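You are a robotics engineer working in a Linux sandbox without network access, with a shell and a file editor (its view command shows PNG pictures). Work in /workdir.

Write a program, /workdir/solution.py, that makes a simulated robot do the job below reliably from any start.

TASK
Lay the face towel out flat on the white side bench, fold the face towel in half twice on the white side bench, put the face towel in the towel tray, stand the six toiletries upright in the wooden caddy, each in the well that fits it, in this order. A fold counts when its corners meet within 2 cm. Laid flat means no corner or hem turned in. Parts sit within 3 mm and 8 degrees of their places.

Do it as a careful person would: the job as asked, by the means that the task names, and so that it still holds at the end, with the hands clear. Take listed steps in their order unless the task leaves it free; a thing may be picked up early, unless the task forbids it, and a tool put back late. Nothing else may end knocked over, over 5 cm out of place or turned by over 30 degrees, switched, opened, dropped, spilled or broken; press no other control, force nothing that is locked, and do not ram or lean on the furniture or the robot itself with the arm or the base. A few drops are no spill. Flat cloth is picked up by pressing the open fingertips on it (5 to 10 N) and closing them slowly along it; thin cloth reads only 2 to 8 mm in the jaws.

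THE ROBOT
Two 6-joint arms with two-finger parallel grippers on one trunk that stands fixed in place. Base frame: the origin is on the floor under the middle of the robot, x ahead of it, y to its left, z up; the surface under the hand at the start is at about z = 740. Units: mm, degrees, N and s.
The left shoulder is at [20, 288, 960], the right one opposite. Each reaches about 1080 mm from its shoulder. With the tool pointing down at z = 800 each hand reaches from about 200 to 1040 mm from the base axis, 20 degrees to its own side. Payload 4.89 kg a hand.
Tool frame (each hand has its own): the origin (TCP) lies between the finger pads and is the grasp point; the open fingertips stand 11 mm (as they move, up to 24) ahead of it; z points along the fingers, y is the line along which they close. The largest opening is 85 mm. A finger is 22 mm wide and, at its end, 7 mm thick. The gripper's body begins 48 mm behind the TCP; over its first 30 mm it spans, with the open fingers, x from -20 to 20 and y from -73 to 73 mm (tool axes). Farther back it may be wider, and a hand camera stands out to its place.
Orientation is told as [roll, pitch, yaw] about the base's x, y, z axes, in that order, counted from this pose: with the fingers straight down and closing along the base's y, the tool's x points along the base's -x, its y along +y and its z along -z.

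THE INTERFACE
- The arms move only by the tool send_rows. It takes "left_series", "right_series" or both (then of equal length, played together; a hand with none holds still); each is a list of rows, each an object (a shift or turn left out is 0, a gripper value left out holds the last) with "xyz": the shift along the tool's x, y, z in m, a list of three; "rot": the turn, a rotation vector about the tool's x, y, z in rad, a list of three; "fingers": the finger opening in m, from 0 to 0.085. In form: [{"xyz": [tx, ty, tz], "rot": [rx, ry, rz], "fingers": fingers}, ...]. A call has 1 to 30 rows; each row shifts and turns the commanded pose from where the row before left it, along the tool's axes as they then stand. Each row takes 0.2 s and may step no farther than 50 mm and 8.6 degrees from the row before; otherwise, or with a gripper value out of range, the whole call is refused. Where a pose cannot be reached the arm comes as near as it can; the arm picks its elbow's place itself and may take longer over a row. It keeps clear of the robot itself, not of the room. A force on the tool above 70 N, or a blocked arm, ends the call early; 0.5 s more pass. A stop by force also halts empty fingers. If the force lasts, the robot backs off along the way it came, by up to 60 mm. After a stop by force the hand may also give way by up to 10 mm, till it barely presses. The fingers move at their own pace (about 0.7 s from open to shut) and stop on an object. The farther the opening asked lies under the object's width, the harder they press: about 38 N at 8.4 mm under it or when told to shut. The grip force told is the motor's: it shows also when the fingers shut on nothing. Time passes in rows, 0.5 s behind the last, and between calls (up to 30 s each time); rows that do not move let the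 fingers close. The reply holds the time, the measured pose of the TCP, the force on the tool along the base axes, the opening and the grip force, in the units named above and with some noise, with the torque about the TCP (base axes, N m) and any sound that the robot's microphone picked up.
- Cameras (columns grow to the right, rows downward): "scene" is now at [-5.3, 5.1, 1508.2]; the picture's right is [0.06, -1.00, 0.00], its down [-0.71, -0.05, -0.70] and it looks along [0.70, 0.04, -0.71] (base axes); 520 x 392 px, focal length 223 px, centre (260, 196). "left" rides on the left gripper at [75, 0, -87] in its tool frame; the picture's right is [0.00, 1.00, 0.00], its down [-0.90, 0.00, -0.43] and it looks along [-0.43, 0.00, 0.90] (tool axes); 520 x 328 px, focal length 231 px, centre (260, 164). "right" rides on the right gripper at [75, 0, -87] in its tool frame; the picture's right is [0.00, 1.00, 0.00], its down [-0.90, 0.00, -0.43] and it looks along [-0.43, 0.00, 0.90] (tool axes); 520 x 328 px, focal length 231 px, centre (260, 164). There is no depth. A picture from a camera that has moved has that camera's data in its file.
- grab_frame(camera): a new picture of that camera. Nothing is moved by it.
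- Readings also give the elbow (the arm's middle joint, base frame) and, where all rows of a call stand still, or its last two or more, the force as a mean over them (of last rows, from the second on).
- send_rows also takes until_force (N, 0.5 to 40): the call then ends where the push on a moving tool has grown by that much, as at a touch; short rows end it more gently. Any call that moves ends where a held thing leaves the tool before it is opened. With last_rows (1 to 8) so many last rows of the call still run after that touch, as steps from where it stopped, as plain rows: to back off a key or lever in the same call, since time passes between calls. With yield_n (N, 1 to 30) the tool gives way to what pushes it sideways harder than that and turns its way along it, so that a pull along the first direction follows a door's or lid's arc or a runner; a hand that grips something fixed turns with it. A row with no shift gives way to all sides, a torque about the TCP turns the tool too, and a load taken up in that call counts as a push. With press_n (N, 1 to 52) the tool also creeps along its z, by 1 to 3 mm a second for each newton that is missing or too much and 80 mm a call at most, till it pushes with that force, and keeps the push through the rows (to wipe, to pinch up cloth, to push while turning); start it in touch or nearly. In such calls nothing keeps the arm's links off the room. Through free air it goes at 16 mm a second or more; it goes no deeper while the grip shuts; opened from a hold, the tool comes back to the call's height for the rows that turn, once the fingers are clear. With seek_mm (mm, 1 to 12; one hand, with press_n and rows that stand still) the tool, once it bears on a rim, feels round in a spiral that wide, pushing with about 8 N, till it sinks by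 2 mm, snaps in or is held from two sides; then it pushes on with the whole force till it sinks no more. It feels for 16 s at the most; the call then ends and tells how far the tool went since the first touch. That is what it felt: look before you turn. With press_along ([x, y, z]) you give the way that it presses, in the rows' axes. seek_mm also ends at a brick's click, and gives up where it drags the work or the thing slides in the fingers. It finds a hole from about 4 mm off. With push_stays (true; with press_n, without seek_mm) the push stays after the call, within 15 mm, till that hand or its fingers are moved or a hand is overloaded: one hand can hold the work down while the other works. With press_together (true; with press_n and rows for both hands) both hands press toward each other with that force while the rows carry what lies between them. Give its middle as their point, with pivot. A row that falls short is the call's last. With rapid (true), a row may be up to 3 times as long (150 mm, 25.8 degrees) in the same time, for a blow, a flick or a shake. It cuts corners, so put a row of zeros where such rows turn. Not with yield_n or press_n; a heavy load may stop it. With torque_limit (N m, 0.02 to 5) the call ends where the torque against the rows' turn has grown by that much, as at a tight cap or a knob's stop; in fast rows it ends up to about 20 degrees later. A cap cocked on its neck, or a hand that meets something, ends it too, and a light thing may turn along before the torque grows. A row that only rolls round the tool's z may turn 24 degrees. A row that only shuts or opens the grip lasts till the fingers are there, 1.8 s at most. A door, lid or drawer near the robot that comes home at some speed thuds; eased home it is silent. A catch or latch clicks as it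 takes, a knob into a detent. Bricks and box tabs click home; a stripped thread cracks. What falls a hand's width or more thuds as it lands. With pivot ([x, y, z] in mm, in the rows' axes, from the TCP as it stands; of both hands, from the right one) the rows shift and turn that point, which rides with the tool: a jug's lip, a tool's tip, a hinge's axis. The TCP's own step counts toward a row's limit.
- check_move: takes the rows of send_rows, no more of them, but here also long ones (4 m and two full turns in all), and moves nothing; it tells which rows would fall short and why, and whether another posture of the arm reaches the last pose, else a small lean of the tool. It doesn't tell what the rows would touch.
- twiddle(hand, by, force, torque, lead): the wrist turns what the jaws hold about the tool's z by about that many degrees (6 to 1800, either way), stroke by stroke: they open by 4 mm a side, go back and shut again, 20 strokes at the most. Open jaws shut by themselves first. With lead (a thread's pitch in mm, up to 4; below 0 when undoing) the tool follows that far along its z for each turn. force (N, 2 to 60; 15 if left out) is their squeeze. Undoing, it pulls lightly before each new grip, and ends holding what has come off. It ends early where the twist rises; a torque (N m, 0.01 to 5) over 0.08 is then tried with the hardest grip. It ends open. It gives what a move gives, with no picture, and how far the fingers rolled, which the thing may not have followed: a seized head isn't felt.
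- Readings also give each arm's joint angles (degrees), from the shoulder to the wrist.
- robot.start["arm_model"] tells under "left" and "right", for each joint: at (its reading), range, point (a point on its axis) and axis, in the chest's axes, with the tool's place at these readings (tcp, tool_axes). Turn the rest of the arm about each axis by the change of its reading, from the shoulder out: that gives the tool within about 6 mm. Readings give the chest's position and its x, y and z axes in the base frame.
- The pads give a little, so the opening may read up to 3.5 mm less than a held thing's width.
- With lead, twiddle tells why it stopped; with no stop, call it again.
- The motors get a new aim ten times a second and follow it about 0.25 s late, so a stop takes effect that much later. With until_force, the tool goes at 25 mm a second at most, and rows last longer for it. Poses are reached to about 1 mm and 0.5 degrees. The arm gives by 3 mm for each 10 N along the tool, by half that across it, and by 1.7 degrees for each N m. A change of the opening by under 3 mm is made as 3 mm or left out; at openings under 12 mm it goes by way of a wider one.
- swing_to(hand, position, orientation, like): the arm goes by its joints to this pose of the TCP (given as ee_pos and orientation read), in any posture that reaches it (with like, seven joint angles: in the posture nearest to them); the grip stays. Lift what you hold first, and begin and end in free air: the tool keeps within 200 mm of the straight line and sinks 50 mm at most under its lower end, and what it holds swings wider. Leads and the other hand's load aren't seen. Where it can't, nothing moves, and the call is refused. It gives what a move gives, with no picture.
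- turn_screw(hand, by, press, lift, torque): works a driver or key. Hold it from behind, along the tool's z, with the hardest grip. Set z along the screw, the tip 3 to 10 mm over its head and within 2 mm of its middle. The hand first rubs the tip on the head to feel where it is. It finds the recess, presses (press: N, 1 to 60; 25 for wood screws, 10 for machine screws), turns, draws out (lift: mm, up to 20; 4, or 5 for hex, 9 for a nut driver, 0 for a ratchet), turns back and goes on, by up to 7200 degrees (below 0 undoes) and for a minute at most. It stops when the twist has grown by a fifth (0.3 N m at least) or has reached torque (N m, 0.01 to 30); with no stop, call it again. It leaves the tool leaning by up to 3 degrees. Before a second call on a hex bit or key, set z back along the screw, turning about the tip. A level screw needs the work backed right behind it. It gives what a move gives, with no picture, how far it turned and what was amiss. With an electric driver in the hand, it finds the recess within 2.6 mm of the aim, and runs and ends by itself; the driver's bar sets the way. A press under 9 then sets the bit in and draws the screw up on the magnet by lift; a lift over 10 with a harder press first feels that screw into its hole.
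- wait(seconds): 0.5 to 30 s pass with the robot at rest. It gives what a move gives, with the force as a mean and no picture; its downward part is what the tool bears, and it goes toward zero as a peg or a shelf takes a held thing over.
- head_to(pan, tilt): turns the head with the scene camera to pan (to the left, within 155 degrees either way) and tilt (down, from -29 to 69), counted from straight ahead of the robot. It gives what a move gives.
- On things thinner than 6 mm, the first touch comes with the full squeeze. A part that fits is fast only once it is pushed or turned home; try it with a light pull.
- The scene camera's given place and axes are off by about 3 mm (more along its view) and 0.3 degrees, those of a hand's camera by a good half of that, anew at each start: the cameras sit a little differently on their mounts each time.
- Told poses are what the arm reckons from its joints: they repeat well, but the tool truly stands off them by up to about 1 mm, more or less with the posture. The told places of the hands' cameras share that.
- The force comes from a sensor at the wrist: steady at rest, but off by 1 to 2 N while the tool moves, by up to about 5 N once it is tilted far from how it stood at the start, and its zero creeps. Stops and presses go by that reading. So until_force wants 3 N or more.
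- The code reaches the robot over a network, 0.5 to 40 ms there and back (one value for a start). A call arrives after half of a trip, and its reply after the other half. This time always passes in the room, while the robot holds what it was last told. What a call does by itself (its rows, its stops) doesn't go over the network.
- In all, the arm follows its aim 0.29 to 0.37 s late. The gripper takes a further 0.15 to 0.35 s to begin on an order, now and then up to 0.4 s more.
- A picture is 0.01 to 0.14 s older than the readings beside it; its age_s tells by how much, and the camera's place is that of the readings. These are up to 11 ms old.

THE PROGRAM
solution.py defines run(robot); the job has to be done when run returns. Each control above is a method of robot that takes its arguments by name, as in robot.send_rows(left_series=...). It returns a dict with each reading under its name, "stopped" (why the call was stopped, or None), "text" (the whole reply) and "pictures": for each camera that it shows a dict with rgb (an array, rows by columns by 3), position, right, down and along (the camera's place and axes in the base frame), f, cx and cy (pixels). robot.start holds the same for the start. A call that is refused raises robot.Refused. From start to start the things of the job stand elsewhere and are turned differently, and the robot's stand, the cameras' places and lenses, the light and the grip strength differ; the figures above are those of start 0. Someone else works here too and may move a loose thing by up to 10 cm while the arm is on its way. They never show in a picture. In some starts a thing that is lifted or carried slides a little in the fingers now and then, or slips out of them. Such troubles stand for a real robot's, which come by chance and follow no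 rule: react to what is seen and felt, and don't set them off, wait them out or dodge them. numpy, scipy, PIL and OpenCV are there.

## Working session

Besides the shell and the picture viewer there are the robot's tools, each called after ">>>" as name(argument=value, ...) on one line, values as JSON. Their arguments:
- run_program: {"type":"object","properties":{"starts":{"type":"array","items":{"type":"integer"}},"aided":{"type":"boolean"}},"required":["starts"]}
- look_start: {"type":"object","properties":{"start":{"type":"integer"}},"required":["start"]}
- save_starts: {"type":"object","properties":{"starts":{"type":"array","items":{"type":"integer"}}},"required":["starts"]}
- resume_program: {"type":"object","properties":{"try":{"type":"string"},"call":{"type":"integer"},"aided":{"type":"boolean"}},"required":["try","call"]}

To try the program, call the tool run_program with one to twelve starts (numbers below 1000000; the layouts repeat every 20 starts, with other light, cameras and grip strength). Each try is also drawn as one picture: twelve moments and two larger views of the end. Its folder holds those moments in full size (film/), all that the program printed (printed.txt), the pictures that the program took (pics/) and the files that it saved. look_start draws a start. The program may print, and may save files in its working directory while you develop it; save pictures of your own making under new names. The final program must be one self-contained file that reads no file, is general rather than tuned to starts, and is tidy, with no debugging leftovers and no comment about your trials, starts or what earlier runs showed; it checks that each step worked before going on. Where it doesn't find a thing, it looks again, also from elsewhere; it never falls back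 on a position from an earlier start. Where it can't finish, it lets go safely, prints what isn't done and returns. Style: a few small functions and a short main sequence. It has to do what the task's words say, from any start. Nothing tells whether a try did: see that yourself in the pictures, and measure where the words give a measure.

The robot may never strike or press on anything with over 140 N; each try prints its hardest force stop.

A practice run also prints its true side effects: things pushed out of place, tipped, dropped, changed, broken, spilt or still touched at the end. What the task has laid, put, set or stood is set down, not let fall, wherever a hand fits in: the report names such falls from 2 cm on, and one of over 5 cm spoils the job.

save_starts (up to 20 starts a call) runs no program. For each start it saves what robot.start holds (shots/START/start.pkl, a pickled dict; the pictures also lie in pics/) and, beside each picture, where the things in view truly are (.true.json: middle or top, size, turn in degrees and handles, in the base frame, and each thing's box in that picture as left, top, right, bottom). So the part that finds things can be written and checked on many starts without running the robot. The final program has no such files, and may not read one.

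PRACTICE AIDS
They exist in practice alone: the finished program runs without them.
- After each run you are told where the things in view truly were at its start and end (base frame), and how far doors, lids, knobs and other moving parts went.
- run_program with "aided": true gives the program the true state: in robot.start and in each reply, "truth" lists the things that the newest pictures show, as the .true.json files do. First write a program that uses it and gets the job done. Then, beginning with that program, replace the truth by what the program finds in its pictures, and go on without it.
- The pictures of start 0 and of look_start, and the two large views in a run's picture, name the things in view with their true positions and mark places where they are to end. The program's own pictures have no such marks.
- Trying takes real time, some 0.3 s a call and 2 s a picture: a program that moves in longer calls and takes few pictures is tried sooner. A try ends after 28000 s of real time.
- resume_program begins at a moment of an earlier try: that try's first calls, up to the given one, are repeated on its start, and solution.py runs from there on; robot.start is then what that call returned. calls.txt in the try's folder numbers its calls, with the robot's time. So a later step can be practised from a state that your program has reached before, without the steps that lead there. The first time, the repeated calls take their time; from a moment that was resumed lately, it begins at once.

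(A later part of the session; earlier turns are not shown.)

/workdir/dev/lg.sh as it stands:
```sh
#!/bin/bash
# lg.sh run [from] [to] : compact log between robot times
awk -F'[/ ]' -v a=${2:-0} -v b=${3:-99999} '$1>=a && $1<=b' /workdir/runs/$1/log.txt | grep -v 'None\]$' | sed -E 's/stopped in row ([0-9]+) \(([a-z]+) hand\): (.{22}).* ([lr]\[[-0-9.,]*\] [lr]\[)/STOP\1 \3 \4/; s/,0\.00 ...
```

```bash
cd /workdir; dev/lg.sh 041_start50 | grep -E "plan|hover|lowered|aside|LAID|BEGIN|inwell|left the|blocked|held|balm" | cut -c1-120 | head -70
```

```text
2 find balm stick [0.57,[719,-256,740,0,0,0]]
11 find balm stick [0.75,[720,-256,740,0,0,0]]
18 gripped balm stick 29.2
19 held balm stick [16.7,-0.81,42.8] 0.68 0.54 [0.49,-0.50]
36 inwell balm stick 893 0.28 [[926,-245,754],-145]
36 LAID balm stick None [[926,-245,754],-145]
48 inwell balm stick 0 0.00 [[926,-245,754],-145]
55 held face oil [17.5,-1.1,43.8] 0.77 0.49 [-1.1,1.1]
69 inwell balm stick 0 0.00 [[926,-245,754],-145]
69 inwell face oil 0 0.00 [[950,-76,754],37]
69 LAID face oil None [[950,-76,754],37]
69 BEGIN
74 find balm stick [0.51,[939,-267,754,0,90.0,125]]
90 order [4,[balm stick,mask jar,face soap,face oil,mask brush,toner bottle]] 16
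90 plan balm stick 8.4 29 [919,-240,769,0,-35.0,-55.5]
99 find balm stick [0.72,[940,-267,754,0,90.0,125]]
104 gripped balm stick 28.3
105 held balm stick [-20.2,-0.77,31.7] 0.74 0.70 [0.16,-1.1]
120 aside [0.46,0.72,0.22,-0.40,0.10,-0.60] 28.3
124 inwell balm stick 0 0.00 [[692,-321,767],12]
130 find balm stick [0.65,[691,-320,740,0,0,0]]
133 order [4,[mask jar,face soap,face oil,balm stick,mask brush,toner bottle]] 35
133 plan mask jar 7.0 48 [992,-250,783,0,-16.0,0]
152 held mask jar [7.6,0.13,41.8] 0.94 0.89 [0.53,0.19]
159 hover mask jar 0.00 [0.00,0,0.12] 1.0 1.0
163 lowered [0,0] [-0.78,-0.02,0.63] [0.00,0,-0.20]
166 inwell mask jar 3307 0.97 [[908,-498,767],-150]
166 order [4,[face soap,face oil,balm stick,mask brush,toner bottle]] 18
166 plan face soap 7.7 22 [647,-478,785,0,-8.0,25.9]
179 held face soap [4.3,0.63,44.2] 0.95 0.93 [-0.00,-0.00]
187 hover face soap 0.00 [0.53,0.09,-8.0] 0.90 0.67
190 lowered [0,0] [-0.48,-0.21,13.0] [-0.40,0.30,0.10]
193 lowered [1,0] [0.43,0.81,12.6] [0.20,0.20,0.40]
196 lowered [-1,0] [-0.30,-0.03,13.1] [0.00,0.40,0.20]
198 lowered [0,1] [-0.30,-0.21,13.3] [0.10,-0.10,-0.10]
200 lowered [0,-1] [0.34,-0.21,13.3] [0.30,0.30,0.80]
205 hover face soap 0.00 [0.24,0.07,-7.2] 0.86 0.61
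209 lowered [0,0] [0.04,0.20,0.92] [0.00,0.40,0.60]
213 inwell face soap 1842 0.96 [[975,-493,768],4]
213 order [4,[face oil,balm stick,mask brush,toner bottle]] 5
213 plan face oil 8.6 28 [943,-78.5,769,0,-35.0,37.3]
224 held face oil [-28.4,0.37,38.5] 0.45 0.24 [0.54,1.4]
240 aside [0.56,-0.03,-0.84,-0.10,-0.30,-0.20] 27.9
244 order [4,[balm stick,face oil,mask brush,toner bottle]] 5
244 plan balm stick 6.0 29 [685,-320,785,0,-24.0,0]
252 find balm stick [0.74,[691,-321,740,0,0,0]]
257 gripped balm stick 28.3
258 held balm stick [12.3,0.16,43.9] 0.91 0.76 [0.70,-0.39]
266 hover balm stick 0.00 [3.5,0.10,-2.1] 0.82 0.71
269 lowered [0,0] [-0.04,0.48,10.9] [0.00,0.50,0.60]
272 lowered [1,0] [-0.44,0.18,10.9] [-0.10,-0.20,0.10]
275 lowered [-1,0] [0.35,-0.03,7.0] [0.10,0.30,0]
278 lowered [0,1] [-0.35,-0.22,7.1] [-0.50,0.30,0.20]
281 lowered [0,-1] [0.06,-0.12,7.2] [-0.20,0.50,0.40]
290 find balm stick [0.33,[1051,-490,754,0,90.0,0.55]]
290 inwell balm stick 1864 0.03 [[1065,-490,776],91]
290 order [-101,[toner bottle,mask brush,face oil,balm stick]] 16
290 plan toner bottle 8.6 36 [734,-415,791,0,0,0]
295 inwell balm stick 0 0.00 [[1065,-490,776],91]
302 held toner bottle [-0.46,0.22,51.5] 0.99 0.73 [0.22,0.10]
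308 hover toner bottle 0.00 [0.00,0,-0.06] 0.98 0.98
311 lowered [0,0] [0.06,0.23,-0.45] [0.10,0.10,1.8]
315 inwell balm stick 0 0.00 [[1065,-490,776],91]
315 inwell toner bottle 2643 0.83 [[898,-440,791],175]
315 order [-101,[mask brush,face oil,balm stick]] 8
315 plan mask brush 6.8 22 [787,-249,785,0,-16.0,0]
319 inwell balm stick 0 0.00 [[1065,-490,776],91]
326 held mask brush [9.2,0.09,44.2] 0.84 0.43 [-0.07,0.05]
334 hover mask brush 0.00 [0.00,0,-0.23] 0.76 0.76
338 lowered [0,0] [-0.18,-0.03,0.03] [-0.40,0.30,1.9]
```

```bash
cd /workdir; dev/lg.sh 041_start50 180 210 | grep -v -E "look|travel|find"; dev/lg.sh 041_start50 262 290 | grep -v -E "look|travel|find"; for s in 42 61 97; do echo == $s; dev/lg.sh 041_start$s | grep -E "hover|lowered|aside|LAID|left the|blocked" | cut -c1-70 | tr '\n' ';' | sed 's/; *\([0-9]* \(hover\|aside\|LAID\)\)/\n\1/g' | sed -E 's/lowered \[([-0-9,]*)\] \[[-0-9.]*,[-0-9.]*,([-0-9.]*)\] \[[-0-9.,]*\]?/L\2/g'; echo; done
```

```text
184 move None r[972,-494,856,0,-8.0,3.9] r[-0.18,-0.91,-0.32]
186 move None r[972,-494,821,0,-8.0,3.9] r[-0.08,-0.11,0.18]
187 hover face soap 0.00 [0.53,0.09,-8.0] 0.90 0.67
187 caddy [0.12,-0.01,0,0,0,-0.06] 0.87
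188 move None r[972,-494,818,0.10,-8.3,3.8] r[0.42,0.39,-0.47]
189 move None r[972,-494,818,0.10,-8.3,3.8] r[-0.48,-0.41,0.53]
190 move STOP4 the force on the tool  r[972,-494,799,0.10,-8.3,3.8] r[-0.48,-0.21,14.5]
190 lowered [0,0] [-0.48,-0.21,13.0] [-0.40,0.30,0.10]
191 move None r[973,-494,818,0.10,-8.3,3.8] r[0.13,-0.49,0.03]
192 move None r[973,-494,818,0.10,-8.3,3.8] r[0.43,0.71,-0.07]
193 move STOP4 the force on the tool  r[973,-494,799,0.10,-8.3,3.8] r[0.43,0.81,14.1]
193 lowered [1,0] [0.43,0.81,12.6] [0.20,0.20,0.40]
194 move None r[971,-494,818,0.10,-8.3,3.8] r[-0.30,-0.13,-0.07]
196 move STOP5 the force on the tool  r[971,-494,799,0.10,-8.3,3.8] r[-0.30,-0.03,14.6]
196 lowered [-1,0] [-0.30,-0.03,13.1] [0.00,0.40,0.20]
196 move None r[972,-493,818,0.10,-8.3,3.8] r[-0.10,-0.41,0.13]
198 move STOP5 the force on the tool  r[972,-493,799,0.10,-8.3,3.8] r[-0.30,-0.21,14.8]
198 lowered [0,1] [-0.30,-0.21,13.3] [0.10,-0.10,-0.10]
199 move None r[972,-495,818,0.10,-8.3,3.8] r[0.34,-0.11,-0.47]
200 move STOP5 the force on the tool  r[972,-495,799,0.10,-8.3,3.8] r[0.34,-0.21,14.8]
200 lowered [0,-1] [0.34,-0.21,13.3] [0.30,0.30,0.80]
202 move None r[972,-494,856,0,-8.0,3.8] r[-0.27,0.11,-0.42]
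204 move None r[972,-494,821,0,-8.0,3.8] r[-0.07,0.11,-0.12]
205 hover face soap 0.00 [0.24,0.07,-7.2] 0.86 0.61
205 caddy [0.04,-0.15,0,0,0,-0.02] 0.83
206 move None r[972,-494,817,0.10,-8.0,3.8] r[0.04,0.50,0.22]
207 move None r[972,-494,817,0.10,-8.0,3.8] r[-0.06,-0.60,0.22]
209 move STOP8 the force on the tool  r[972,-494,799,0.10,-8.0,3.8] r[0.04,0.20,2.4]
209 lowered [0,0] [0.04,0.20,0.92] [0.00,0.40,0.60]
263 move None r[1034,-489,856,0,-24.1,0] r[0.60,-0.09,-0.93]
265 move None r[1034,-489,821,0,-24.1,0] r[-0.20,-0.09,0.47]
266 hover balm stick 0.00 [3.5,0.10,-2.1] 0.82 0.71
266 caddy [-0.07,-0.00,0,0,0,-0.10] 0.94
267 move None r[1030,-489,813,0,-24.1,-0.30] r[-0.14,0.18,-0.49]
269 move STOP6 the force on the tool  r[1030,-489,794,0,-24.1,-0.30] r[-0.04,0.48,12.4]
269 lowered [0,0] [-0.04,0.48,10.9] [0.00,0.50,0.60]
270 move None r[1031,-489,813,0,-24.1,-0.30] r[-0.04,0.18,-0.39]
272 move STOP6 the force on the tool  r[1031,-489,794,0,-24.1,-0.30] r[-0.44,0.18,12.4]
272 lowered [1,0] [-0.44,0.18,10.9] [-0.10,-0.20,0.10]
273 move None r[1029,-489,813,0,-24.1,-0.30] r[0.25,0.17,0.21]
275 move STOP7 the force on the tool  r[1029,-489,794,0,-24.1,-0.30] r[0.35,-0.03,8.5]
275 lowered [-1,0] [0.35,-0.03,7.0] [0.10,0.30,0]
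276 move None r[1030,-488,813,0,-24.1,-0.30] r[0.25,-0.32,0.01]
278 move STOP7 the force on the tool  r[1030,-488,794,0,-24.1,-0.30] r[-0.35,-0.22,8.6]
278 lowered [0,1] [-0.35,-0.22,7.1] [-0.50,0.30,0.20]
279 move None r[1030,-491,813,0,-24.1,-0.30] r[-0.04,-0.02,-0.69]
281 move STOP8 the force on the tool  r[1030,-491,794,0,-24.1,-0.30] r[0.06,-0.12,8.7]
281 lowered [0,-1] [0.06,-0.12,7.2] [-0.20,0.50,0.40]
283 move None r[1034,-489,856,0,-24.1,0] r[-0.09,0.74,-0.33]
285 move None r[1034,-489,821,0,-24.1,0] r[0.31,-0.66,0.47]
289 move None r[1034,-490,897,0,-24.1,-0.30] r[0.20,0.90,0]
290 inwell balm stick 1864 0.03 [[1065,-490,776],91]
290 order [-101,[toner bottle,mask brush,face oil,balm stick]] 16
290 plan toner bottle 8.6 36 [734,-415,791,0,0,0]
== 42
37 LAID mask brush None [[753,21,752],-4]
67 LAID toner bottle None [[670,-95,758],-152]
111 aside [0.75,-0.84,2.4,-0.20,0,-0.20] 21.6
142 aside [0.08,0.19,0.43,0.10,0.10,0.20] 35.6
165 hover mask jar 0.00 [0.00,0,0.09] 0.95 0.95;169 L0.03
188 hover face soap 0.00 [0.00,0,0.28] 0.97 0.97;192 L0.31
215 hover balm stick 0.00 [0.00,0,-0.03] 0.88 0.88;220 L-0.19
244 hover face oil 0.00 [0.00,0,0.04] 0.45 0.45;248 L-0.03
270 hover mask brush 0.00 [0.00,0,0.03] 0.72 0.72;275 L-0.08
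296 hover toner bottle 0.00 [0.00,0,0.37] 1.1 1.1;300 L0.35;
== 61
41 LAID toner bottle [815,-435,758,0,90.0,286] [[822,-454,758],16]
74 LAID mask jar [692,-323,764,0,90.0,114] [[686,-304,764],24]
128 aside [0.06,-0.28,-0.88,-0.30,0,0.10] 47.2
170 aside [0.41,0.69,0.65,0.20,0,0.20] 35.3
195 hover mask jar 0.00 [0.00,0,-0.04] 0.92 0.92;199 L0.19
221 hover face soap 0.00 [0.00,0,0.33] 0.65 0.65;226 L0.30
249 hover balm stick 0.00 [0.00,0,-0.31] 1.1 1.1;253 L-0.61
279 hover face oil 0.00 [0.00,0,-1.9] 0.74 0.74;283 L0.05
306 hover mask brush 0.00 [0.00,0,-0.16] 0.83 0.83;311 L0.13
332 hover toner bottle 0.00 [0.64,-0.40,-5.7] 1.0 1.0;337 L-0.31;
== 97
35 move STOP5 the arm was blocked (f r[867,32.1,793,0,58.0,-119] r[6.3;39 move STOP11 the arm was blocked (f r[867,32.1,773,0,58.0,-119] r[11
42 LAID mask jar None [[882,40,764],143]
73 LAID face soap [589,17.1,751,90.0,0,70.2] [[606,12,751],-110]
116 aside [0.56,-0.01,5.0,0,0.10,-0.10] 47.4
155 aside [0.31,-0.71,0.71,0,-0.30,-0.00] 50.0
179 hover mask jar 0.00 [0.00,0,0.15] 0.86 0.86;182 L0.50
205 hover face soap 0.00 [0.00,0,0.02] 0.95 0.95;208 L0.30
228 hover balm stick 0.00 [0.00,0,-0.04] 0.98 0.98;231 L-0.22
253 hover mask brush -0.30 [0.00,0,0.14] 0.81 0.81;256 L0.05
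280 hover toner bottle 0.00 [0.00,0,-0.10] 0.88 0.88;284 L-0.03
307 hover face oil 0.00 [0.66,0.84,-1.3] 0.78 0.75
314 hover face oil 0.00 [0.63,0.81,-1.1] 0.76 0.69;317 L11.9;320 L11.9;323 L11.8;325 L11.9;328 L11.8
333 hover face oil 0.00 [0.57,0.87,-4.0] 0.80 0.67;336 L-0.91;
```

```bash
cd /workdir; wc -l src/*; cat src/s0_head.py src/s1_robot.py
```

```text
   85 src/s0_head.py
  139 src/s1_robot.py
  190 src/s2_vision.py
  237 src/s3_things.py
  408 src/s4_towel.py
  116 src/s5_fold.py
  272 src/s6_toiletries.py
 1447 total
"""Lays the face towel flat, folds it twice, puts it in the tray, then fills the caddy.

Lengths are in mm, angles in degrees, places in the robot's base frame.
A pose is [x, y, z, roll, pitch, yaw].
"""
import copy
import functools
import itertools
from collections import namedtuple

import cv2
import numpy as np
from scipy.ndimage import gaussian_filter1d, maximum_filter1d
from scipy.spatial.transform import Rotation

TOP = 740.0
HANDS = ('left', 'right')
SIDE = {'left': 1, 'right': -1}


class Stuck(Exception):
    """A step cannot be finished."""


# ---------------------------------------------------------------- geometry

def unit(v):
    return np.asarray(v, float) / np.linalg.norm(v)


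def heading(v):
    return np.degrees(np.arctan2(v[1], v[0]))


def toward(angle):
    return np.array([np.cos(np.radians(angle)), np.sin(np.radians(angle))])


def wrap(angle, period=360):
    return (angle + period / 2) % period - period / 2


def gap(a, b):
    return np.linalg.norm(np.subtract(a[:2], b[:2]))


def turn(pose):
    return Rotation.from_euler('xyz', pose[3:], degrees=True).as_matrix()


def tool_axes(pose):
    return turn(pose) * [-1, 1, -1]


def placed(points, pose):
    return np.asarray(points) @ turn(pose).T + pose[:3]


def upright(xy, z=TOP, yaw=0.0, pitch=0.0):
    return np.array([xy[0], xy[1], z, 0.0, pitch, yaw])


def shifted(pose, by=(0, 0), up=0.0):
    return pose + [by[0], by[1], up, 0, 0, 0]


def ring(radius, z, n=32):
    a = np.linspace(0, 2 * np.pi, n, endpoint=False)
    return np.c_[radius * np.cos(a), radius * np.sin(a), np.full(n, float(z))]


def oblong(length, width, z, corner=0.2):
    points = ring(corner, z, 16) @ turn(upright((0, 0), yaw=11.25)).T
    return points + np.sign(points) * [length / 2 - corner, width / 2 - corner, 0]


def lathe(*profile):
    return np.vstack([ring(radius, z) for radius, z in profile])


def block(length, width, height, corner=0.2, bevel=0.0):
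    return np.vstack([oblong(length - 2 * inset, width - 2 * inset, z, corner - inset)
                      for inset, z in ((bevel, 0), (0, bevel), (0, height - bevel), (bevel, height))])


# ---------------------------------------------------------------- the robot

def tip_lead(width):
    """How far the fingertips stand ahead of the TCP at this opening."""
    return np.sqrt(57.15 ** 2 - (width / 2 - 5) ** 2) - 32.6


def finger_sections(width):
    """A finger and its links in tool axes, as rows of (z, half width in x, inner y, outer y)."""
    tip, pad = tip_lead(width), width / 2
    return np.array([(tip, 11, pad, pad + 7), (tip - 20, 11, pad, pad + 11),
                     (tip - 38, 14, pad, pad + 20), (tip - 52, 20, pad - 6, pad + 31),
                     (-48, 20, 0, max(60, pad + 31)), (-90, 30, 0, max(64, pad + 28))])


def section_points(sections, side):
    return np.array([(x, side * y, z) for z, half, inner, outer in sections
                     for x in (-half, 0, half) for y in (inner, (inner + outer) / 2, outer)])


def hand_points(width):
    """Points all over the gripper, its camera and the wrist, in tool axes."""
    sections = finger_sections(width)
    steps = np.linspace(0, len(sections) - 1, 16)
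    fine = np.stack([np.interp(steps, range(len(sections)), c) for c in sections.T], 1)
    wrist = [ring(r, z, 12) for r, z in ((40, -80), (42, -130), (50, -200), (60, -290))]
    camera = [ring(r, z, 10) + [75, 0, 0] for r, z in ((15, -62), (28, -78), (28, -110))]
    return np.vstack([section_points(fine, 1), section_points(fine, -1), *wrist, *camera])


def reach_left(hand, pose):
    """How much farther the arm could stretch at this pose; below 0 it is out of reach."""
    along = tool_axes(pose)[:, 2]
    wrist = pose[:3] - 241.8 * along - [60, 420 * SIDE[hand], 960]
    swing = heading(wrist) + SIDE[hand] * np.degrees(np.arcsin(134 / max(gap(wrist, (0, 0)), 135)))
    if abs(swing - pose[5]) > 165:
        return -100.0
    joint = wrist + 100 * unit(np.cross([*toward(swing + 90), 0], along))
    return 810 - np.hypot(joint[:2] @ toward(swing), joint[2])


def leaned(pose, lean):
    """The pose with the tool's body leaning along a level vector, by its length in degrees."""
    tilt = Rotation.from_rotvec(np.radians([-lean[1], lean[0], 0]))
    angles = (tilt * Rotation.from_matrix(turn(pose))).as_euler('xyz', degrees=True)
    return np.r_[pose[:3], angles[:2], pose[5] + wrap(angles[2] - pose[5])]


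def within_reach(hand, pose, spare=5, lean=None):
    """The pose, leaning as far as is needed to reach it: toward the shoulder, or by a share of a given lean."""
    lean = 40 * unit([60, 420 * SIDE[hand]] - pose[:2]) if lean is None else lean
    options = (leaned(pose, share * lean) for share in np.linspace(0, 1, 30))
    return next((p for p in options if reach_left(hand, p) >= spare), leaned(pose, lean))


def tips_at(hand, xy, z, yaw, lean=(0, 0), width=0, extra=None):
    """The pose that has the middle between the fingertips at this place."""
    pose = within_reach(hand, leaned(upright(xy, z, yaw), lean), lean=extra)
    pose[:3] -= tool_axes(pose)[:, 2] * tip_lead(width)
    return pose


def rows_between(a, b, count):
    poses = np.linspace(a, b, count + 1)
    rows = []
    for p, q in zip(poses, poses[1:]):
        back = tool_axes(p).T
        rows.append({'xyz': (back @ (q[:3] - p[:3]) / 1000).tolist(),
                     'rot': Rotation.from_matrix(back @ tool_axes(q)).as_rotvec().tolist()})
    return rows


class Rig:
    """The robot with its newest readings and what is known of the bench."""

    def __init__(self, robot):
        self.robot = robot
        self.now = robot.start
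        self.bench = None
        self.things = {}
        self.lens_offset = {}

    def pose(self, hand):
        pose = np.r_[self.now[hand + '_ee_pos'], self.now[hand + '_orientation']].astype(float)
        joints = self.now[hand + '_joint angles']
        wound = SIDE[hand] * (joints[6] - joints[0])
        pose[5] = wound + wrap(pose[5] - wound)
        return pose

    def width(self, hand):
        return self.now[hand + '_gripper_width']

    def force(self, hand):
        return np.array(self.now[hand + '_force'], float)

    def send(self, series, **options):
        """Plays rows for one or both hands; tells why the robot stopped, if it did."""
        for first in range(0, len(next(iter(series.values()))), 30):
            self.now = self.robot.send_rows(
                **{hand + '_series': rows[first:first + 30] for hand, rows in series.items()}, **options)
            if self.now['stopped']:
                break
        return self.now['stopped']

    def move(self, ways, step=45, width=None, **options):
        """Takes each hand through its list of poses; tells whether they all arrived."""
        paths = {hand: [self.pose(hand), *way] for hand, way in ways.items()}
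        legs = np.array([np.diff(path, axis=0) for path in paths.values()])
        need = np.maximum(np.linalg.norm(legs[..., :3], axis=2) / step,
                          (np.linalg.norm(legs[..., 3:5], axis=2) + abs(legs[..., 5])) / 8.4)
        counts = np.maximum(np.ceil(need.max(0)), 1).astype(int)
        series = {hand: [row for a, b, n in zip(path, path[1:], counts) for row in rows_between(a, b, n)]
                  for hand, path in paths.items()}
        if width is not None:
            for rows in series.values():
                rows[0]['fingers'] = min(width, 85) / 1000
        stopped = self.send(series, **options)
        trace('move', stopped, {h: p[-1] for h, p in paths.items()}, {h: self.pose(h)[:3] - p[-1][:3] for h, p in paths.items()})  #dbg
        return not stopped and all(np.linalg.norm(self.pose(hand)[:3] - path[-1][:3]) < 8
                                   for hand, path in paths.items())

    def grip(self, hands, width):
        self.send({hand: [{'fingers': min(width, 85) / 1000}] for hand in hands})

    def rest(self):
        self.now = self.robot.wait(seconds=0.5)

    def look(self, camera):
        reply = self.robot.grab_frame(camera=camera)
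        self.truth = reply.get('truth')  #dbg
        picture = reply['pictures'][camera]
        offset = tool_axes(self.pose(camera)) @ self.lens_offset[camera] if camera in self.lens_offset else None
        view = View(picture, self.bench, offset)
        for hand in HANDS:
            view.hide_hand(self.pose(hand), self.width(hand))
        keep(self, camera, picture, offset)  #dbg
        return view
```

```bash
cd /workdir; cat src/s2_vision.py src/s3_things.py
```

```text
# ---------------------------------------------------------------- seeing

# Hue, its tolerance and least saturation, measured against the white of the bench.
COLOURS = {'teal': (178, 15, .2), 'pink': (20, 13, .2), 'lilac': (66, 20, .1), 'blue': (140, 18, .07),
           'mint': (214, 19, .07), 'yellow': (-74, 9, .12), 'wood': (-55, 10, .16),
           'tan': (-42, 12, .1), 'amber': (-21, 18, .07), 'gold': (-62, 20, .12)}
BENCH = (485, 990)
GAMMA = 2.2


class View:
    """One picture, balanced on the bench's white, with its camera."""

    def __init__(self, picture, bench, offset=None):
        self.calibrated = offset is not None
        self.eye = np.asarray(picture['position'], float) + (offset if self.calibrated else 0)
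        self.axes = np.array([picture['right'], picture['down'], picture['along']], float)
        self.focal = picture['f']
        self.middle = np.array([picture['cx'], picture['cy']]) - 0.5
        self.light = cv2.GaussianBlur((np.asarray(picture['rgb'], np.float32) + 4) ** GAMMA, (0, 0), 0.7)
        light = np.log(self.light) / GAMMA
        red, green, blue = light.transpose(2, 0, 1)
        self.tone = np.dstack([red - green, blue - green, light.mean(2)])
        self.hidden = np.zeros(red.shape, np.uint8)
        self.on_bench = self.bench_mask(bench)
        pale = (np.hypot(red - green, blue - green) < 0.25) & (self.tone[..., 2] > 4.4)
        sample = self.tone[pale & self.on_bench] if (pale & self.on_bench).sum() > 500 else self.tone[pale]
        self.tone -= np.median(sample, 0)
        self.hue = np.degrees(np.arctan2(self.tone[..., 1], self.tone[..., 0]))
        self.saturation = np.hypot(self.tone[..., 0], self.tone[..., 1])

    def pixels(self, points):
        seen = (np.asarray(points, float) - self.eye) @ self.axes.T
        return self.focal * seen[..., :2] / np.maximum(seen[..., 2:], 5) + self.middle

    def ground(self, pixels, z=TOP):
        """Where the rays through these pixels meet the level plane at z."""
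        rays = (np.asarray(pixels) - self.middle) / self.focal @ self.axes[:2] + self.axes[2]
        return self.eye[:2] + rays[..., :2] * (z - self.eye[2]) / np.minimum(rays[..., 2:], -1e-3)

    def bench_mask(self, bench, z=TOP):
        if bench is None:
            return np.ones(self.hidden.shape, bool)
        grid = np.moveaxis(np.indices(self.hidden.shape)[::-1], 0, 2)
        local = (self.ground(grid, z) - bench[:2]) @ turn(bench)[:2, :2]
        return (abs(local) < np.divide(BENCH, 2)).all(2)

    def paint(self, image, points, value=1, margin=0):
        """Fills the outline of a convex body in an image."""
        hull = cv2.convexHull(np.clip(self.pixels(points) + margin, -3000, 3000).astype(np.float32))
        return cv2.fillConvexPoly(image, np.round(hull * 16).astype(np.int32), value, shift=4)

    def hide_hand(self, pose, width):
        sections = finger_sections(width) + [1.5, 1.5, -1.5, 1.5]
        for side, k in itertools.product((1, -1), range(len(sections) - 1)):
            points = section_points(sections[k:k + 2], side) @ tool_axes(pose).T + pose[:3]
            if ((points - self.eye) @ self.axes[2]).min() > 5:
                self.paint(self.hidden, points)

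    def without(self, bodies):
        """The same picture with these convex bodies counted as hidden."""
        view = copy.copy(self)
        view.hidden = self.hidden.copy()
        for points in bodies:
            view.paint(view.hidden, points + 0.08 * (points - points.mean(0)))
        return view

    @functools.lru_cache(40)
    def mask(self, colour):
        level = self.tone[..., 2]
        if colour == 'black':
            found = (level < -0.7) & (self.saturation < 0.2)
        elif colour == 'white':
            found = (level > -0.7) & (self.saturation < 0.08)
        else:
            hue, tolerance, least = COLOURS[colour]
            found = (abs(wrap(self.hue - hue)) < tolerance) & (self.saturation > least)
        return found & (self.hidden == 0)

    def towel(self):
        """For each pixel, about the share of it that the towel fills."""
        inside = self.mask('teal')
        if not inside.any():
            return np.zeros(inside.shape, np.float32)
        tint = -self.tone[..., 0]
        excess = self.light[..., 1] * (1 - np.exp(-GAMMA * tint))
        share = np.maximum(excess / np.median(excess[inside]), tint / (0.6 * np.median(tint[inside])))
        return share * cv2.dilate(inside.astype(np.uint8), np.ones((5, 5)))


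def sample(image, pixels, outside=0):
    pixels = np.asarray(pixels, np.float32)
    return cv2.remap(np.asarray(image, np.float32), pixels[..., 0], pixels[..., 1], cv2.INTER_LINEAR,
                     borderMode=cv2.BORDER_CONSTANT, borderValue=(outside,) * 4)


def near_first(view, parts, pose):
    return sorted(parts, key=lambda part: (part[0] is not None,
                                           np.linalg.norm(placed(part[1].mean(0), pose) - view.eye)))


def edges(view, parts, pose, covered):
    """Model points on the visible outlines of convex parts, and the outlines' normals in the picture."""
    covered = covered.copy()
    points, normals = [], []
    for colour, shape in near_first(view, parts, pose):
        pixels = view.pixels(placed(shape, pose))
        loop = cv2.convexHull(pixels.astype(np.float32), returnPoints=False)[:, 0]
        loop = np.r_[loop, loop[0]]
        sides = np.diff(pixels[loop], axis=0)
        run = np.r_[0, np.cumsum(np.linalg.norm(sides, axis=1))]
        at = np.arange(1, run[-1], max(2, run[-1] / 300))
        spots = np.stack([np.interp(at, run, c) for c in shape[loop].T], 1)
        sides = sides[np.searchsorted(run, at) - 1]
        seen = sample(covered, view.pixels(placed(spots, pose))[None], 1)[0] == 0
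        points.append(spots[seen])
        normals.append((sides[:, ::-1] * [1, -1] / np.linalg.norm(sides, axis=1, keepdims=True))[seen])
        if colour:
            view.paint(covered, placed(shape, pose))
    return np.vstack(points), np.vstack(normals)


def edge_offsets(view, pixels, normals, span):
    """How far along each normal the picture's edge lies, in pixels, and how clear it is (0 to 1)."""
    steps = np.arange(-span - 1.5, span + 1.6, 0.5)
    line = sample(view.light, pixels[:, None] + normals[:, None] * steps[:, None], np.nan)
    line = line / (GAMMA * line.mean(1, keepdims=True)) @ [[2.5, 0, 1 / 3], [-2.5, -2.5, 1 / 3], [0, 2.5, 1 / 3]]
    slope = np.nan_to_num(np.linalg.norm(line[:, 2:] - line[:, :-2], axis=2))
    before, here, after = slope[:, :-2], slope[:, 1:-1], slope[:, 2:]
    peaks = (here >= before) & (here > after)
    best = np.argmax(peaks * here * np.exp(-0.5 * (steps[2:-2] / span) ** 2), 1)
    before, here, after, found = (a[np.arange(len(best)), best] for a in (before, here, after, peaks))
    fine = 0.25 * (after - before) / np.maximum(2 * here - before - after, 1e-6)
    return (steps[2:-2][best] + fine) * found, np.clip(here / 0.1 - 0.2, 0, 1) * found


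def fit(views, parts, pose, free=(0, 1, 5), spans=(4, 3, 2, 2)):
    """Draws the model's outlines onto the pictures' edges; gives its pose and the share that agrees."""
    pose, free, agreed = np.array(pose, float), list(free), 0.0
    for span in spans:
        slopes, misses, weights = [], [], []
        for view in views:
            points, normals = edges(view, parts, pose, view.hidden)
            if len(points) < 10:
                continue
            pixels = view.pixels(placed(points, pose))
            miss, weight = edge_offsets(view, pixels, normals, span)
            slopes.append(np.stack([((view.pixels(placed(points, pose + 0.1 * np.eye(6)[k])) - pixels)
                                     * normals).sum(1) / 0.1 for k in free], 1))
            misses.append(miss)
            weights.append(weight)
        if not slopes:
            return pose, 0.0
        slope, miss, clear = np.vstack(slopes), np.concatenate(misses), np.concatenate(weights)
        change = np.zeros(len(free))
        for scale in (span, span / 2, span / 4, span / 4):
            weight = clear / (1 + ((miss - slope @ change) / scale) ** 2)
            change = np.linalg.solve(slope.T * weight @ slope + 0.05 * np.eye(len(free)), slope.T @ (weight * miss))
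        pose[free] += change
        agreed = np.mean((abs(miss - slope @ change) < 0.7) & (clear > 0.1))
    return pose, agreed


def match(view, parts, pose, span):
    """Slides the model's colours over the picture; gives the best place and its score (1 at best)."""
    margin = 150
    canvas = np.pad(np.zeros_like(view.hidden), margin)
    parts = [part for part in near_first(view, parts, pose)[::-1] if part[0]]
    for k, (_, shape) in enumerate(parts):
        view.paint(canvas, placed(shape, pose), k + 1, margin)
    rim = (cv2.dilate(canvas, np.ones((7, 7))) > 0) & (canvas == 0)
    x, y, w, h = cv2.boundingRect(rim.astype(np.uint8))
    if min(w, h) < 8:
        return pose, 0.0
    drawn, rim = canvas[y:y + h, x:x + w], rim[y:y + h, x:x + w]

    def slide(mask, stencil):
        field = np.pad(mask, span + margin)[y:y + h + 2 * span, x:x + w + 2 * span]
        return cv2.matchTemplate(field.astype(np.float32), stencil.astype(np.float32), cv2.TM_CCORR)

    weights = [(0.3 if colour == 'white' else 1) * (drawn == k + 1) for k, (colour, _) in enumerate(parts)]
    score = sum(slide(view.mask(colour), weight - 0.7 * rim * (colour != 'white'))
                for (colour, _), weight in zip(parts, weights))
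    score /= np.maximum(slide(view.hidden == 0, sum(weights)), max(0.6 * sum(weights).sum(), 20))
    _, best, _, where = cv2.minMaxLoc(score)
    middle = placed(parts[0][1].mean(0), pose)
    moved = view.ground(view.pixels(middle) + where - span, middle[2])
    return shifted(pose, moved - middle[:2]), best


# ---------------------------------------------------------------- the rigid things

# size: length, width, height; symmetry: the turn after which it looks the same (0: round);
# parts: convex bodies with their colours; well: its place in the caddy.
Model = namedtuple('Model', 'size symmetry parts well', defaults=[None])

TOILETRIES = {
    'mask jar': Model((48, 48, 36), 0, [('mint', lathe((22.6, 0), (24, 1.8), (24, 26.3))),
                                        ('white', lathe((24, 26.3), (24, 35.8)))], (-62, -27)),
    'face soap': Model((50, 22, 38), 180, [('lilac', block(49.8, 21.8, 38, 1.6, 1.2))], (6, -27)),
    'balm stick': Model((29, 29, 54), 0, [('yellow', lathe((13.9, 0), (14.5, 2), (14.5, 35.3))),
                                          ('white', lathe((14.5, 35.3), (14.5, 53.5)))], (72, -27)),
    'face oil': Model((28, 28, 75), 90, [('amber', block(27.2, 27.2, 47, 3, 2.4)),
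                                         ('gold', lathe((8.6, 47), (8.6, 56))),
                                         ('black', lathe((5.6, 56), (5.6, 70.5), (2.6, 75)))], (-2, 31)),
    'mask brush': Model((22, 22, 78), 0, [('black', lathe((9.6, 0), (10.6, 0.8), (10.6, 44.4))),
                                          ('gold', lathe((10.8, 44.4), (10.8, 54.5))),
                                          ('tan', lathe((9.5, 54.5), (12.4, 62), (12.5, 70), (10.4, 75), (4, 78)))],
                        (66, 31)),
    'toner bottle': Model((36, 36, 84), 0, [('blue', lathe((16.7, 0), (18, 1), (18, 58.1), (11.3, 66))),
                                            ('white', lathe((11, 67.7), (11, 83)))], (-68, 31)),
}
WELL_RIMS = {name: (None, (oblong(*np.add(m.size[:2], 1.9), 22) if m.symmetry else ring(m.size[0] / 2 + 1, 22))
                    + [*m.well, 0]) for name, m in TOILETRIES.items()}
MODELS = {**TOILETRIES,
          'caddy': Model((200, 118, 22), 360, [('wood', block(200, 118, 22)), *WELL_RIMS.values()]),
          'tray': Model((225, 225, 22), 90, [('pink', np.vstack([oblong(218, 218, 0, 18), oblong(224, 224, 8, 21),
                                                                 oblong(224, 224, 22, 21)]))])}


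def body(name, pose):
    return placed(np.vstack([shape for _, shape in MODELS[name].parts]), pose)


def shown(view, name, pose):
    """The share of a thing's outlines that is neither hidden nor outside the picture."""
    points = np.vstack([shape[np.linspace(0, len(shape) - 1, 16).astype(int)] for _, shape in MODELS[name].parts])
    return 1 - sample(view.hidden, view.pixels(placed(points, pose))[None], 1).mean()


def on_bench(bench, xy, margin=0):
    return (abs((xy[:2] - bench[:2]) @ turn(bench)[:2, :2]) < np.divide(BENCH, 2) + margin).all()


def lies(pose):
    return abs(pose[3:5]).max() > 45


@functools.lru_cache(None)
def extent(name, roll, pitch):
    """The low and the high corner of the box around a thing that is tipped like this."""
    points = body(name, np.array([0, 0, 0, roll, pitch, 0]))
    return points.min(0), points.max(0)


def settle(view, name, pose, spans=(4, 3, 2, 2)):
    """Fits a thing near this pose; gives the pose and how well it explains the picture."""
    model = MODELS[name]
    free = [0, 1] + [5] * bool(model.symmetry or lies(pose)) + [2] * (name not in TOILETRIES and not view.calibrated)
    fitted, agreed = fit([view], model.parts, pose, free, spans)
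    if abs(fitted[2] - pose[2]) > 10 or (name == 'caddy' and agreed < 0.68):
        return pose, 0.0
    score = agreed * match(view, model.parts, fitted, 1)[1]
    return np.r_[view.ground(view.pixels(fitted[:3]), pose[2]), pose[2], fitted[3:]], score


def candidates(view, name, tip):
    """Rough poses of a thing that rests with this roll and pitch, one for each patch of its colours on the bench."""
    model = MODELS[name]
    period = 360 if any(tip) else min(model.symmetry, 180) or 1
    poses = [np.array([0, 0, TOP - extent(name, *tip)[0][2], *tip, yaw]) for yaw in range(0, period, 10)]
    for colour, shape in model.parts:
        if colour in (None, 'white', 'gold'):
            continue
        found = (view.mask(colour) & view.on_bench).astype(np.uint8)
        _, _, stats, middles = cv2.connectedComponentsWithStats(found)
        for k in np.argsort(-stats[1:, 4])[:4] + 1:
            xy = view.ground(middles[k], placed(shape.mean(0), poses[0])[2])
            area = stats[k, 4] * (np.linalg.norm(view.eye - [*xy, TOP]) / view.focal) ** 2
            if 0.1 < area / (model.size[0] * model.size[1]) < 8:
                span = int(max(stats[k, 2:4]) / 3) + 4
                pose, score = max((match(view, model.parts, shifted(p, xy - placed(shape.mean(0), p)[:2]), span)
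                                   for p in poses), key=lambda option: option[1])
                if score > 0.3:
                    yield from (pose + [0, 0, 0, 0, 0, yaw] for yaw in range(0, model.symmetry or 1, 180))


def find(views, name, bench, known=None):
    """The pose of a thing in these pictures, or None; a toiletry that is not where it was may have tipped over."""
    options = [] if known is None else [(*settle(view, name, known), view) for view in views]
    tips = [(0, 0)]
    if name in TOILETRIES and (known is None or any(shown(view, name, known) > 0.8 for view in views)):
        tips += [(0, 90)] + [(90, 0)] * (MODELS[name].symmetry == 180)
    if max((option[1] for option in options), default=0) < 0.45:
        spans = (4, 3, 2, 2) if name in TOILETRIES else (14, 10, 7, 4, 3, 2, 2)
        options += [(*settle(view, name, pose, spans), view)
                    for view in views for tip in tips for pose in candidates(view, name, tip)]
    options = [(score - gap(pose, view.eye) / 1000, pose) for pose, score, view in options
               if score > 0.33 and on_bench(bench, pose) and shown(view, name, pose) > 0.4 + 0.4 * (name in TOILETRIES)]
    trace('find', name, max(options, key=lambda option: option[0], default=(0, None)))  #dbg
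    return max(options, key=lambda option: option[0], default=(0, None))[1]


def find_bench(views, near):
    """Looks for the bench's front and side edges around a place that is on it."""
    xs, ys = near[0] + np.arange(-500, 400, 4.0), near[1] + np.arange(-800, 800, 4.0)
    grid = np.stack(np.meshgrid(xs, ys, [TOP], indexing='ij'), -1)[:, :, 0]
    shade = sum(sample(view.mask('white') - 0.5 * (view.hidden == 0), view.pixels(grid)) for view in views)
    depth, length = BENCH[0] // 4, BENCH[1] // 4
    stencil = np.pad(np.pad(np.zeros((depth - 26, length - 12)), 6, constant_values=1), 6, constant_values=-1)[:-12]
    where = cv2.minMaxLoc(cv2.matchTemplate(shade, stencil.astype(np.float32), cv2.TM_CCORR))[3]
    rough = upright((xs[where[1] + 6] + BENCH[0] / 2 - 2, ys[where[0] + 6] + BENCH[1] / 2 - 2))
    return fit(views, [(None, oblong(*BENCH, 0))], rough)[0]


def update(rig, views, names, forget=True):
    """Renews the places of things from pictures, and forgets those that are no longer there."""
    for name in names:
        known = rig.things.get(name)
        pose = find(views, name, rig.bench, known)
        if pose is not None:
            rig.things[name] = pose
        elif forget and known is not None and any(shown(view, name, known) > 0.97 for view in views):
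            del rig.things[name]


def lookout(rig, hand, along, across):
    """A high pose from which the hand's camera looks down on a part of the bench."""
    return within_reach(hand, upright(placed([along - 70, across, 0], rig.bench), 1080, 0, 10))


def survey(rig, names, forget=True):
    """Looks over the bench, from ever new places until all these things are known."""
    spots = [((0, 160), (0, -300)), ((60, 330), (60, -160)), ((-70, 100), (-70, -430)), ((110, 230), (110, -360))]
    for left, right in spots:
        rig.move({'left': [lookout(rig, 'left', *left)], 'right': [lookout(rig, 'right', *right)]}, width=85)
        update(rig, [rig.look(hand) for hand in HANDS], names, forget)
        if all(name in rig.things for name in names):
            return True
    return False


def locate_bench(rig):
    """Finds the towel with the head's camera, then the bench around it with the hands' cameras."""
    for pan in (None, 0, 20, -20):
        if pan is not None:
            rig.move({hand: [upright((450, 450 * SIDE[hand]), 1100)] for hand in HANDS})
            rig.now = rig.robot.head_to(pan=pan, tilt=45)
        view = rig.look('scene')
        rows, columns = np.nonzero(cv2.erode(view.mask('teal').astype(np.uint8), np.ones((3, 3))))
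        if len(rows) > 100:
            near = view.ground([np.median(columns), np.median(rows)], TOP + 20)
            rig.bench = upright(near + [50, 0])
            rig.move({'left': [lookout(rig, 'left', 0, 160)], 'right': [lookout(rig, 'right', 0, -300)]}, width=85)
            rig.bench = find_bench([rig.look(hand) for hand in HANDS], near)
            trace('bench', rig.bench)  #dbg
            return
    raise Stuck('the towel is nowhere to be seen')


# ---------------------------------------------------------------- keeping clear

# The room left under a carried thing, in case it slides down in the fingers.
SLIDE = 30.0


def clearance(rig, points, leave_out=()):
    """The least distance from these points to the things, the wall and the basket beside the bench."""
    local = (points - rig.bench[:3]) @ turn(rig.bench)
    gaps = [BENCH[0] / 2 - local[:, 0], np.maximum(local[:, 1] + BENCH[1] / 2 + 20, local[:, 2] - 135)]
    for name, pose in rig.things.items():
        if name not in leave_out:
            low, high = extent(name, *pose[3:5])
            local = (points - pose[:3]) @ turn(upright(pose, yaw=pose[5]))
            aside = (np.maximum(low - local, local - high)[:, :2].max(1) if MODELS[name].symmetry or lies(pose)
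                     else np.hypot(local[:, 0], local[:, 1]) - MODELS[name].size[0] / 2 - 2)
            above = local[:, 2] - high[2]
            gaps.append(np.maximum(aside, above if name in TOILETRIES else 3 * above))
    return min(g.min() for g in gaps)


def ease(rig, hand, pose, points, leave_out=()):
    """How much room there is at a pose, both to obstacles and to the end of the arm's reach."""
    return min(clearance(rig, points @ tool_axes(pose).T + pose[:3], leave_out), reach_left(hand, pose) + 5)


def travel(rig, hand, goal, width=None, load=None):
    """Takes a hand up, across and down to a goal, by the lowest route that keeps it and its load clear."""
    start, best = rig.pose(hand), (-np.inf, None)
    points = hand_points(max(rig.width(hand), width or 0))
    for pull, level in itertools.product((0, 60, 130, 200), (860, 885, 910, 935, 0)):
        ends = [shifted(p, up=max(level - p[2], 0)) for p in (start, goal)]
        inner = [shifted(p, pull * unit([60, 420 * SIDE[hand]] - p[:2])) for p in ends]
        way = [ends[0], *inner, ends[1]] if pull else ends
        steps = [p for a, b in zip(way, way[1:]) for p in np.linspace(a, b, int(np.linalg.norm(a - b) / 12) + 2)]
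        room = min(ease(rig, hand, p, points) for p in steps)
        if load is not None:
            room = min(room, *(clearance(rig, load @ tool_axes(p).T + p[:3] - [0, 0, SLIDE]) for p in steps))
        if room > best[0] + 1:
            best = room, way
        if room >= 8:
            break
    way = [p for p, before in zip([*best[1], goal], [start, *best[1]]) if abs(p - before).max() > 0.5] or [goal]
    trace('travel', best[0], len(way))  #dbg
    return rig.move({hand: way}, 45 if load is None else 25, width)


def park(rig, hand):
    pose = upright((500, 470 * SIDE[hand]), 1050)
    if gap(rig.pose(hand), pose) > 10:
        rig.move({hand: [pose]})


def calibrate(rig, hand, name):
    """Finds where a hand's camera really sits, by looking at the tray or the caddy from three sides."""
    local = (rig.things[name][:3] - rig.bench[:3]) @ turn(rig.bench)
    over = placed([min(local[0], BENCH[0] / 2 - 110), local[1], 0], rig.bench)
    slopes, places = [], []
    for yaw in (-75, 0, 75):
        travel(rig, hand, within_reach(hand, upright(over, 900 if name == 'caddy' else 950, yaw), 15), 85)
        rig.rest()
        view = rig.look(hand)
        found = find([view], name, rig.bench, rig.things[name])
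        if found is None:
            return False
        slopes.append(np.c_[-tool_axes(rig.pose(hand)), np.eye(3)[:, :2]])
        places.append(fit([view], MODELS[name].parts, found, (0, 1, 2, 5))[0][:3] - [0, 0, TOP])
    slopes, places = np.vstack(slopes), np.concatenate(places)
    answer = np.linalg.lstsq(slopes, places, rcond=None)[0]
    trace('calibrate', hand, answer, slopes @ answer - places)  #dbg
    if abs(slopes @ answer - places).max() > 1.5:
        return False
    rig.lens_offset[hand] = rig.lens_offset.get(hand, 0) + answer[:3]
    rig.things[name] = upright(answer[3:], yaw=found[5])
    return True
```

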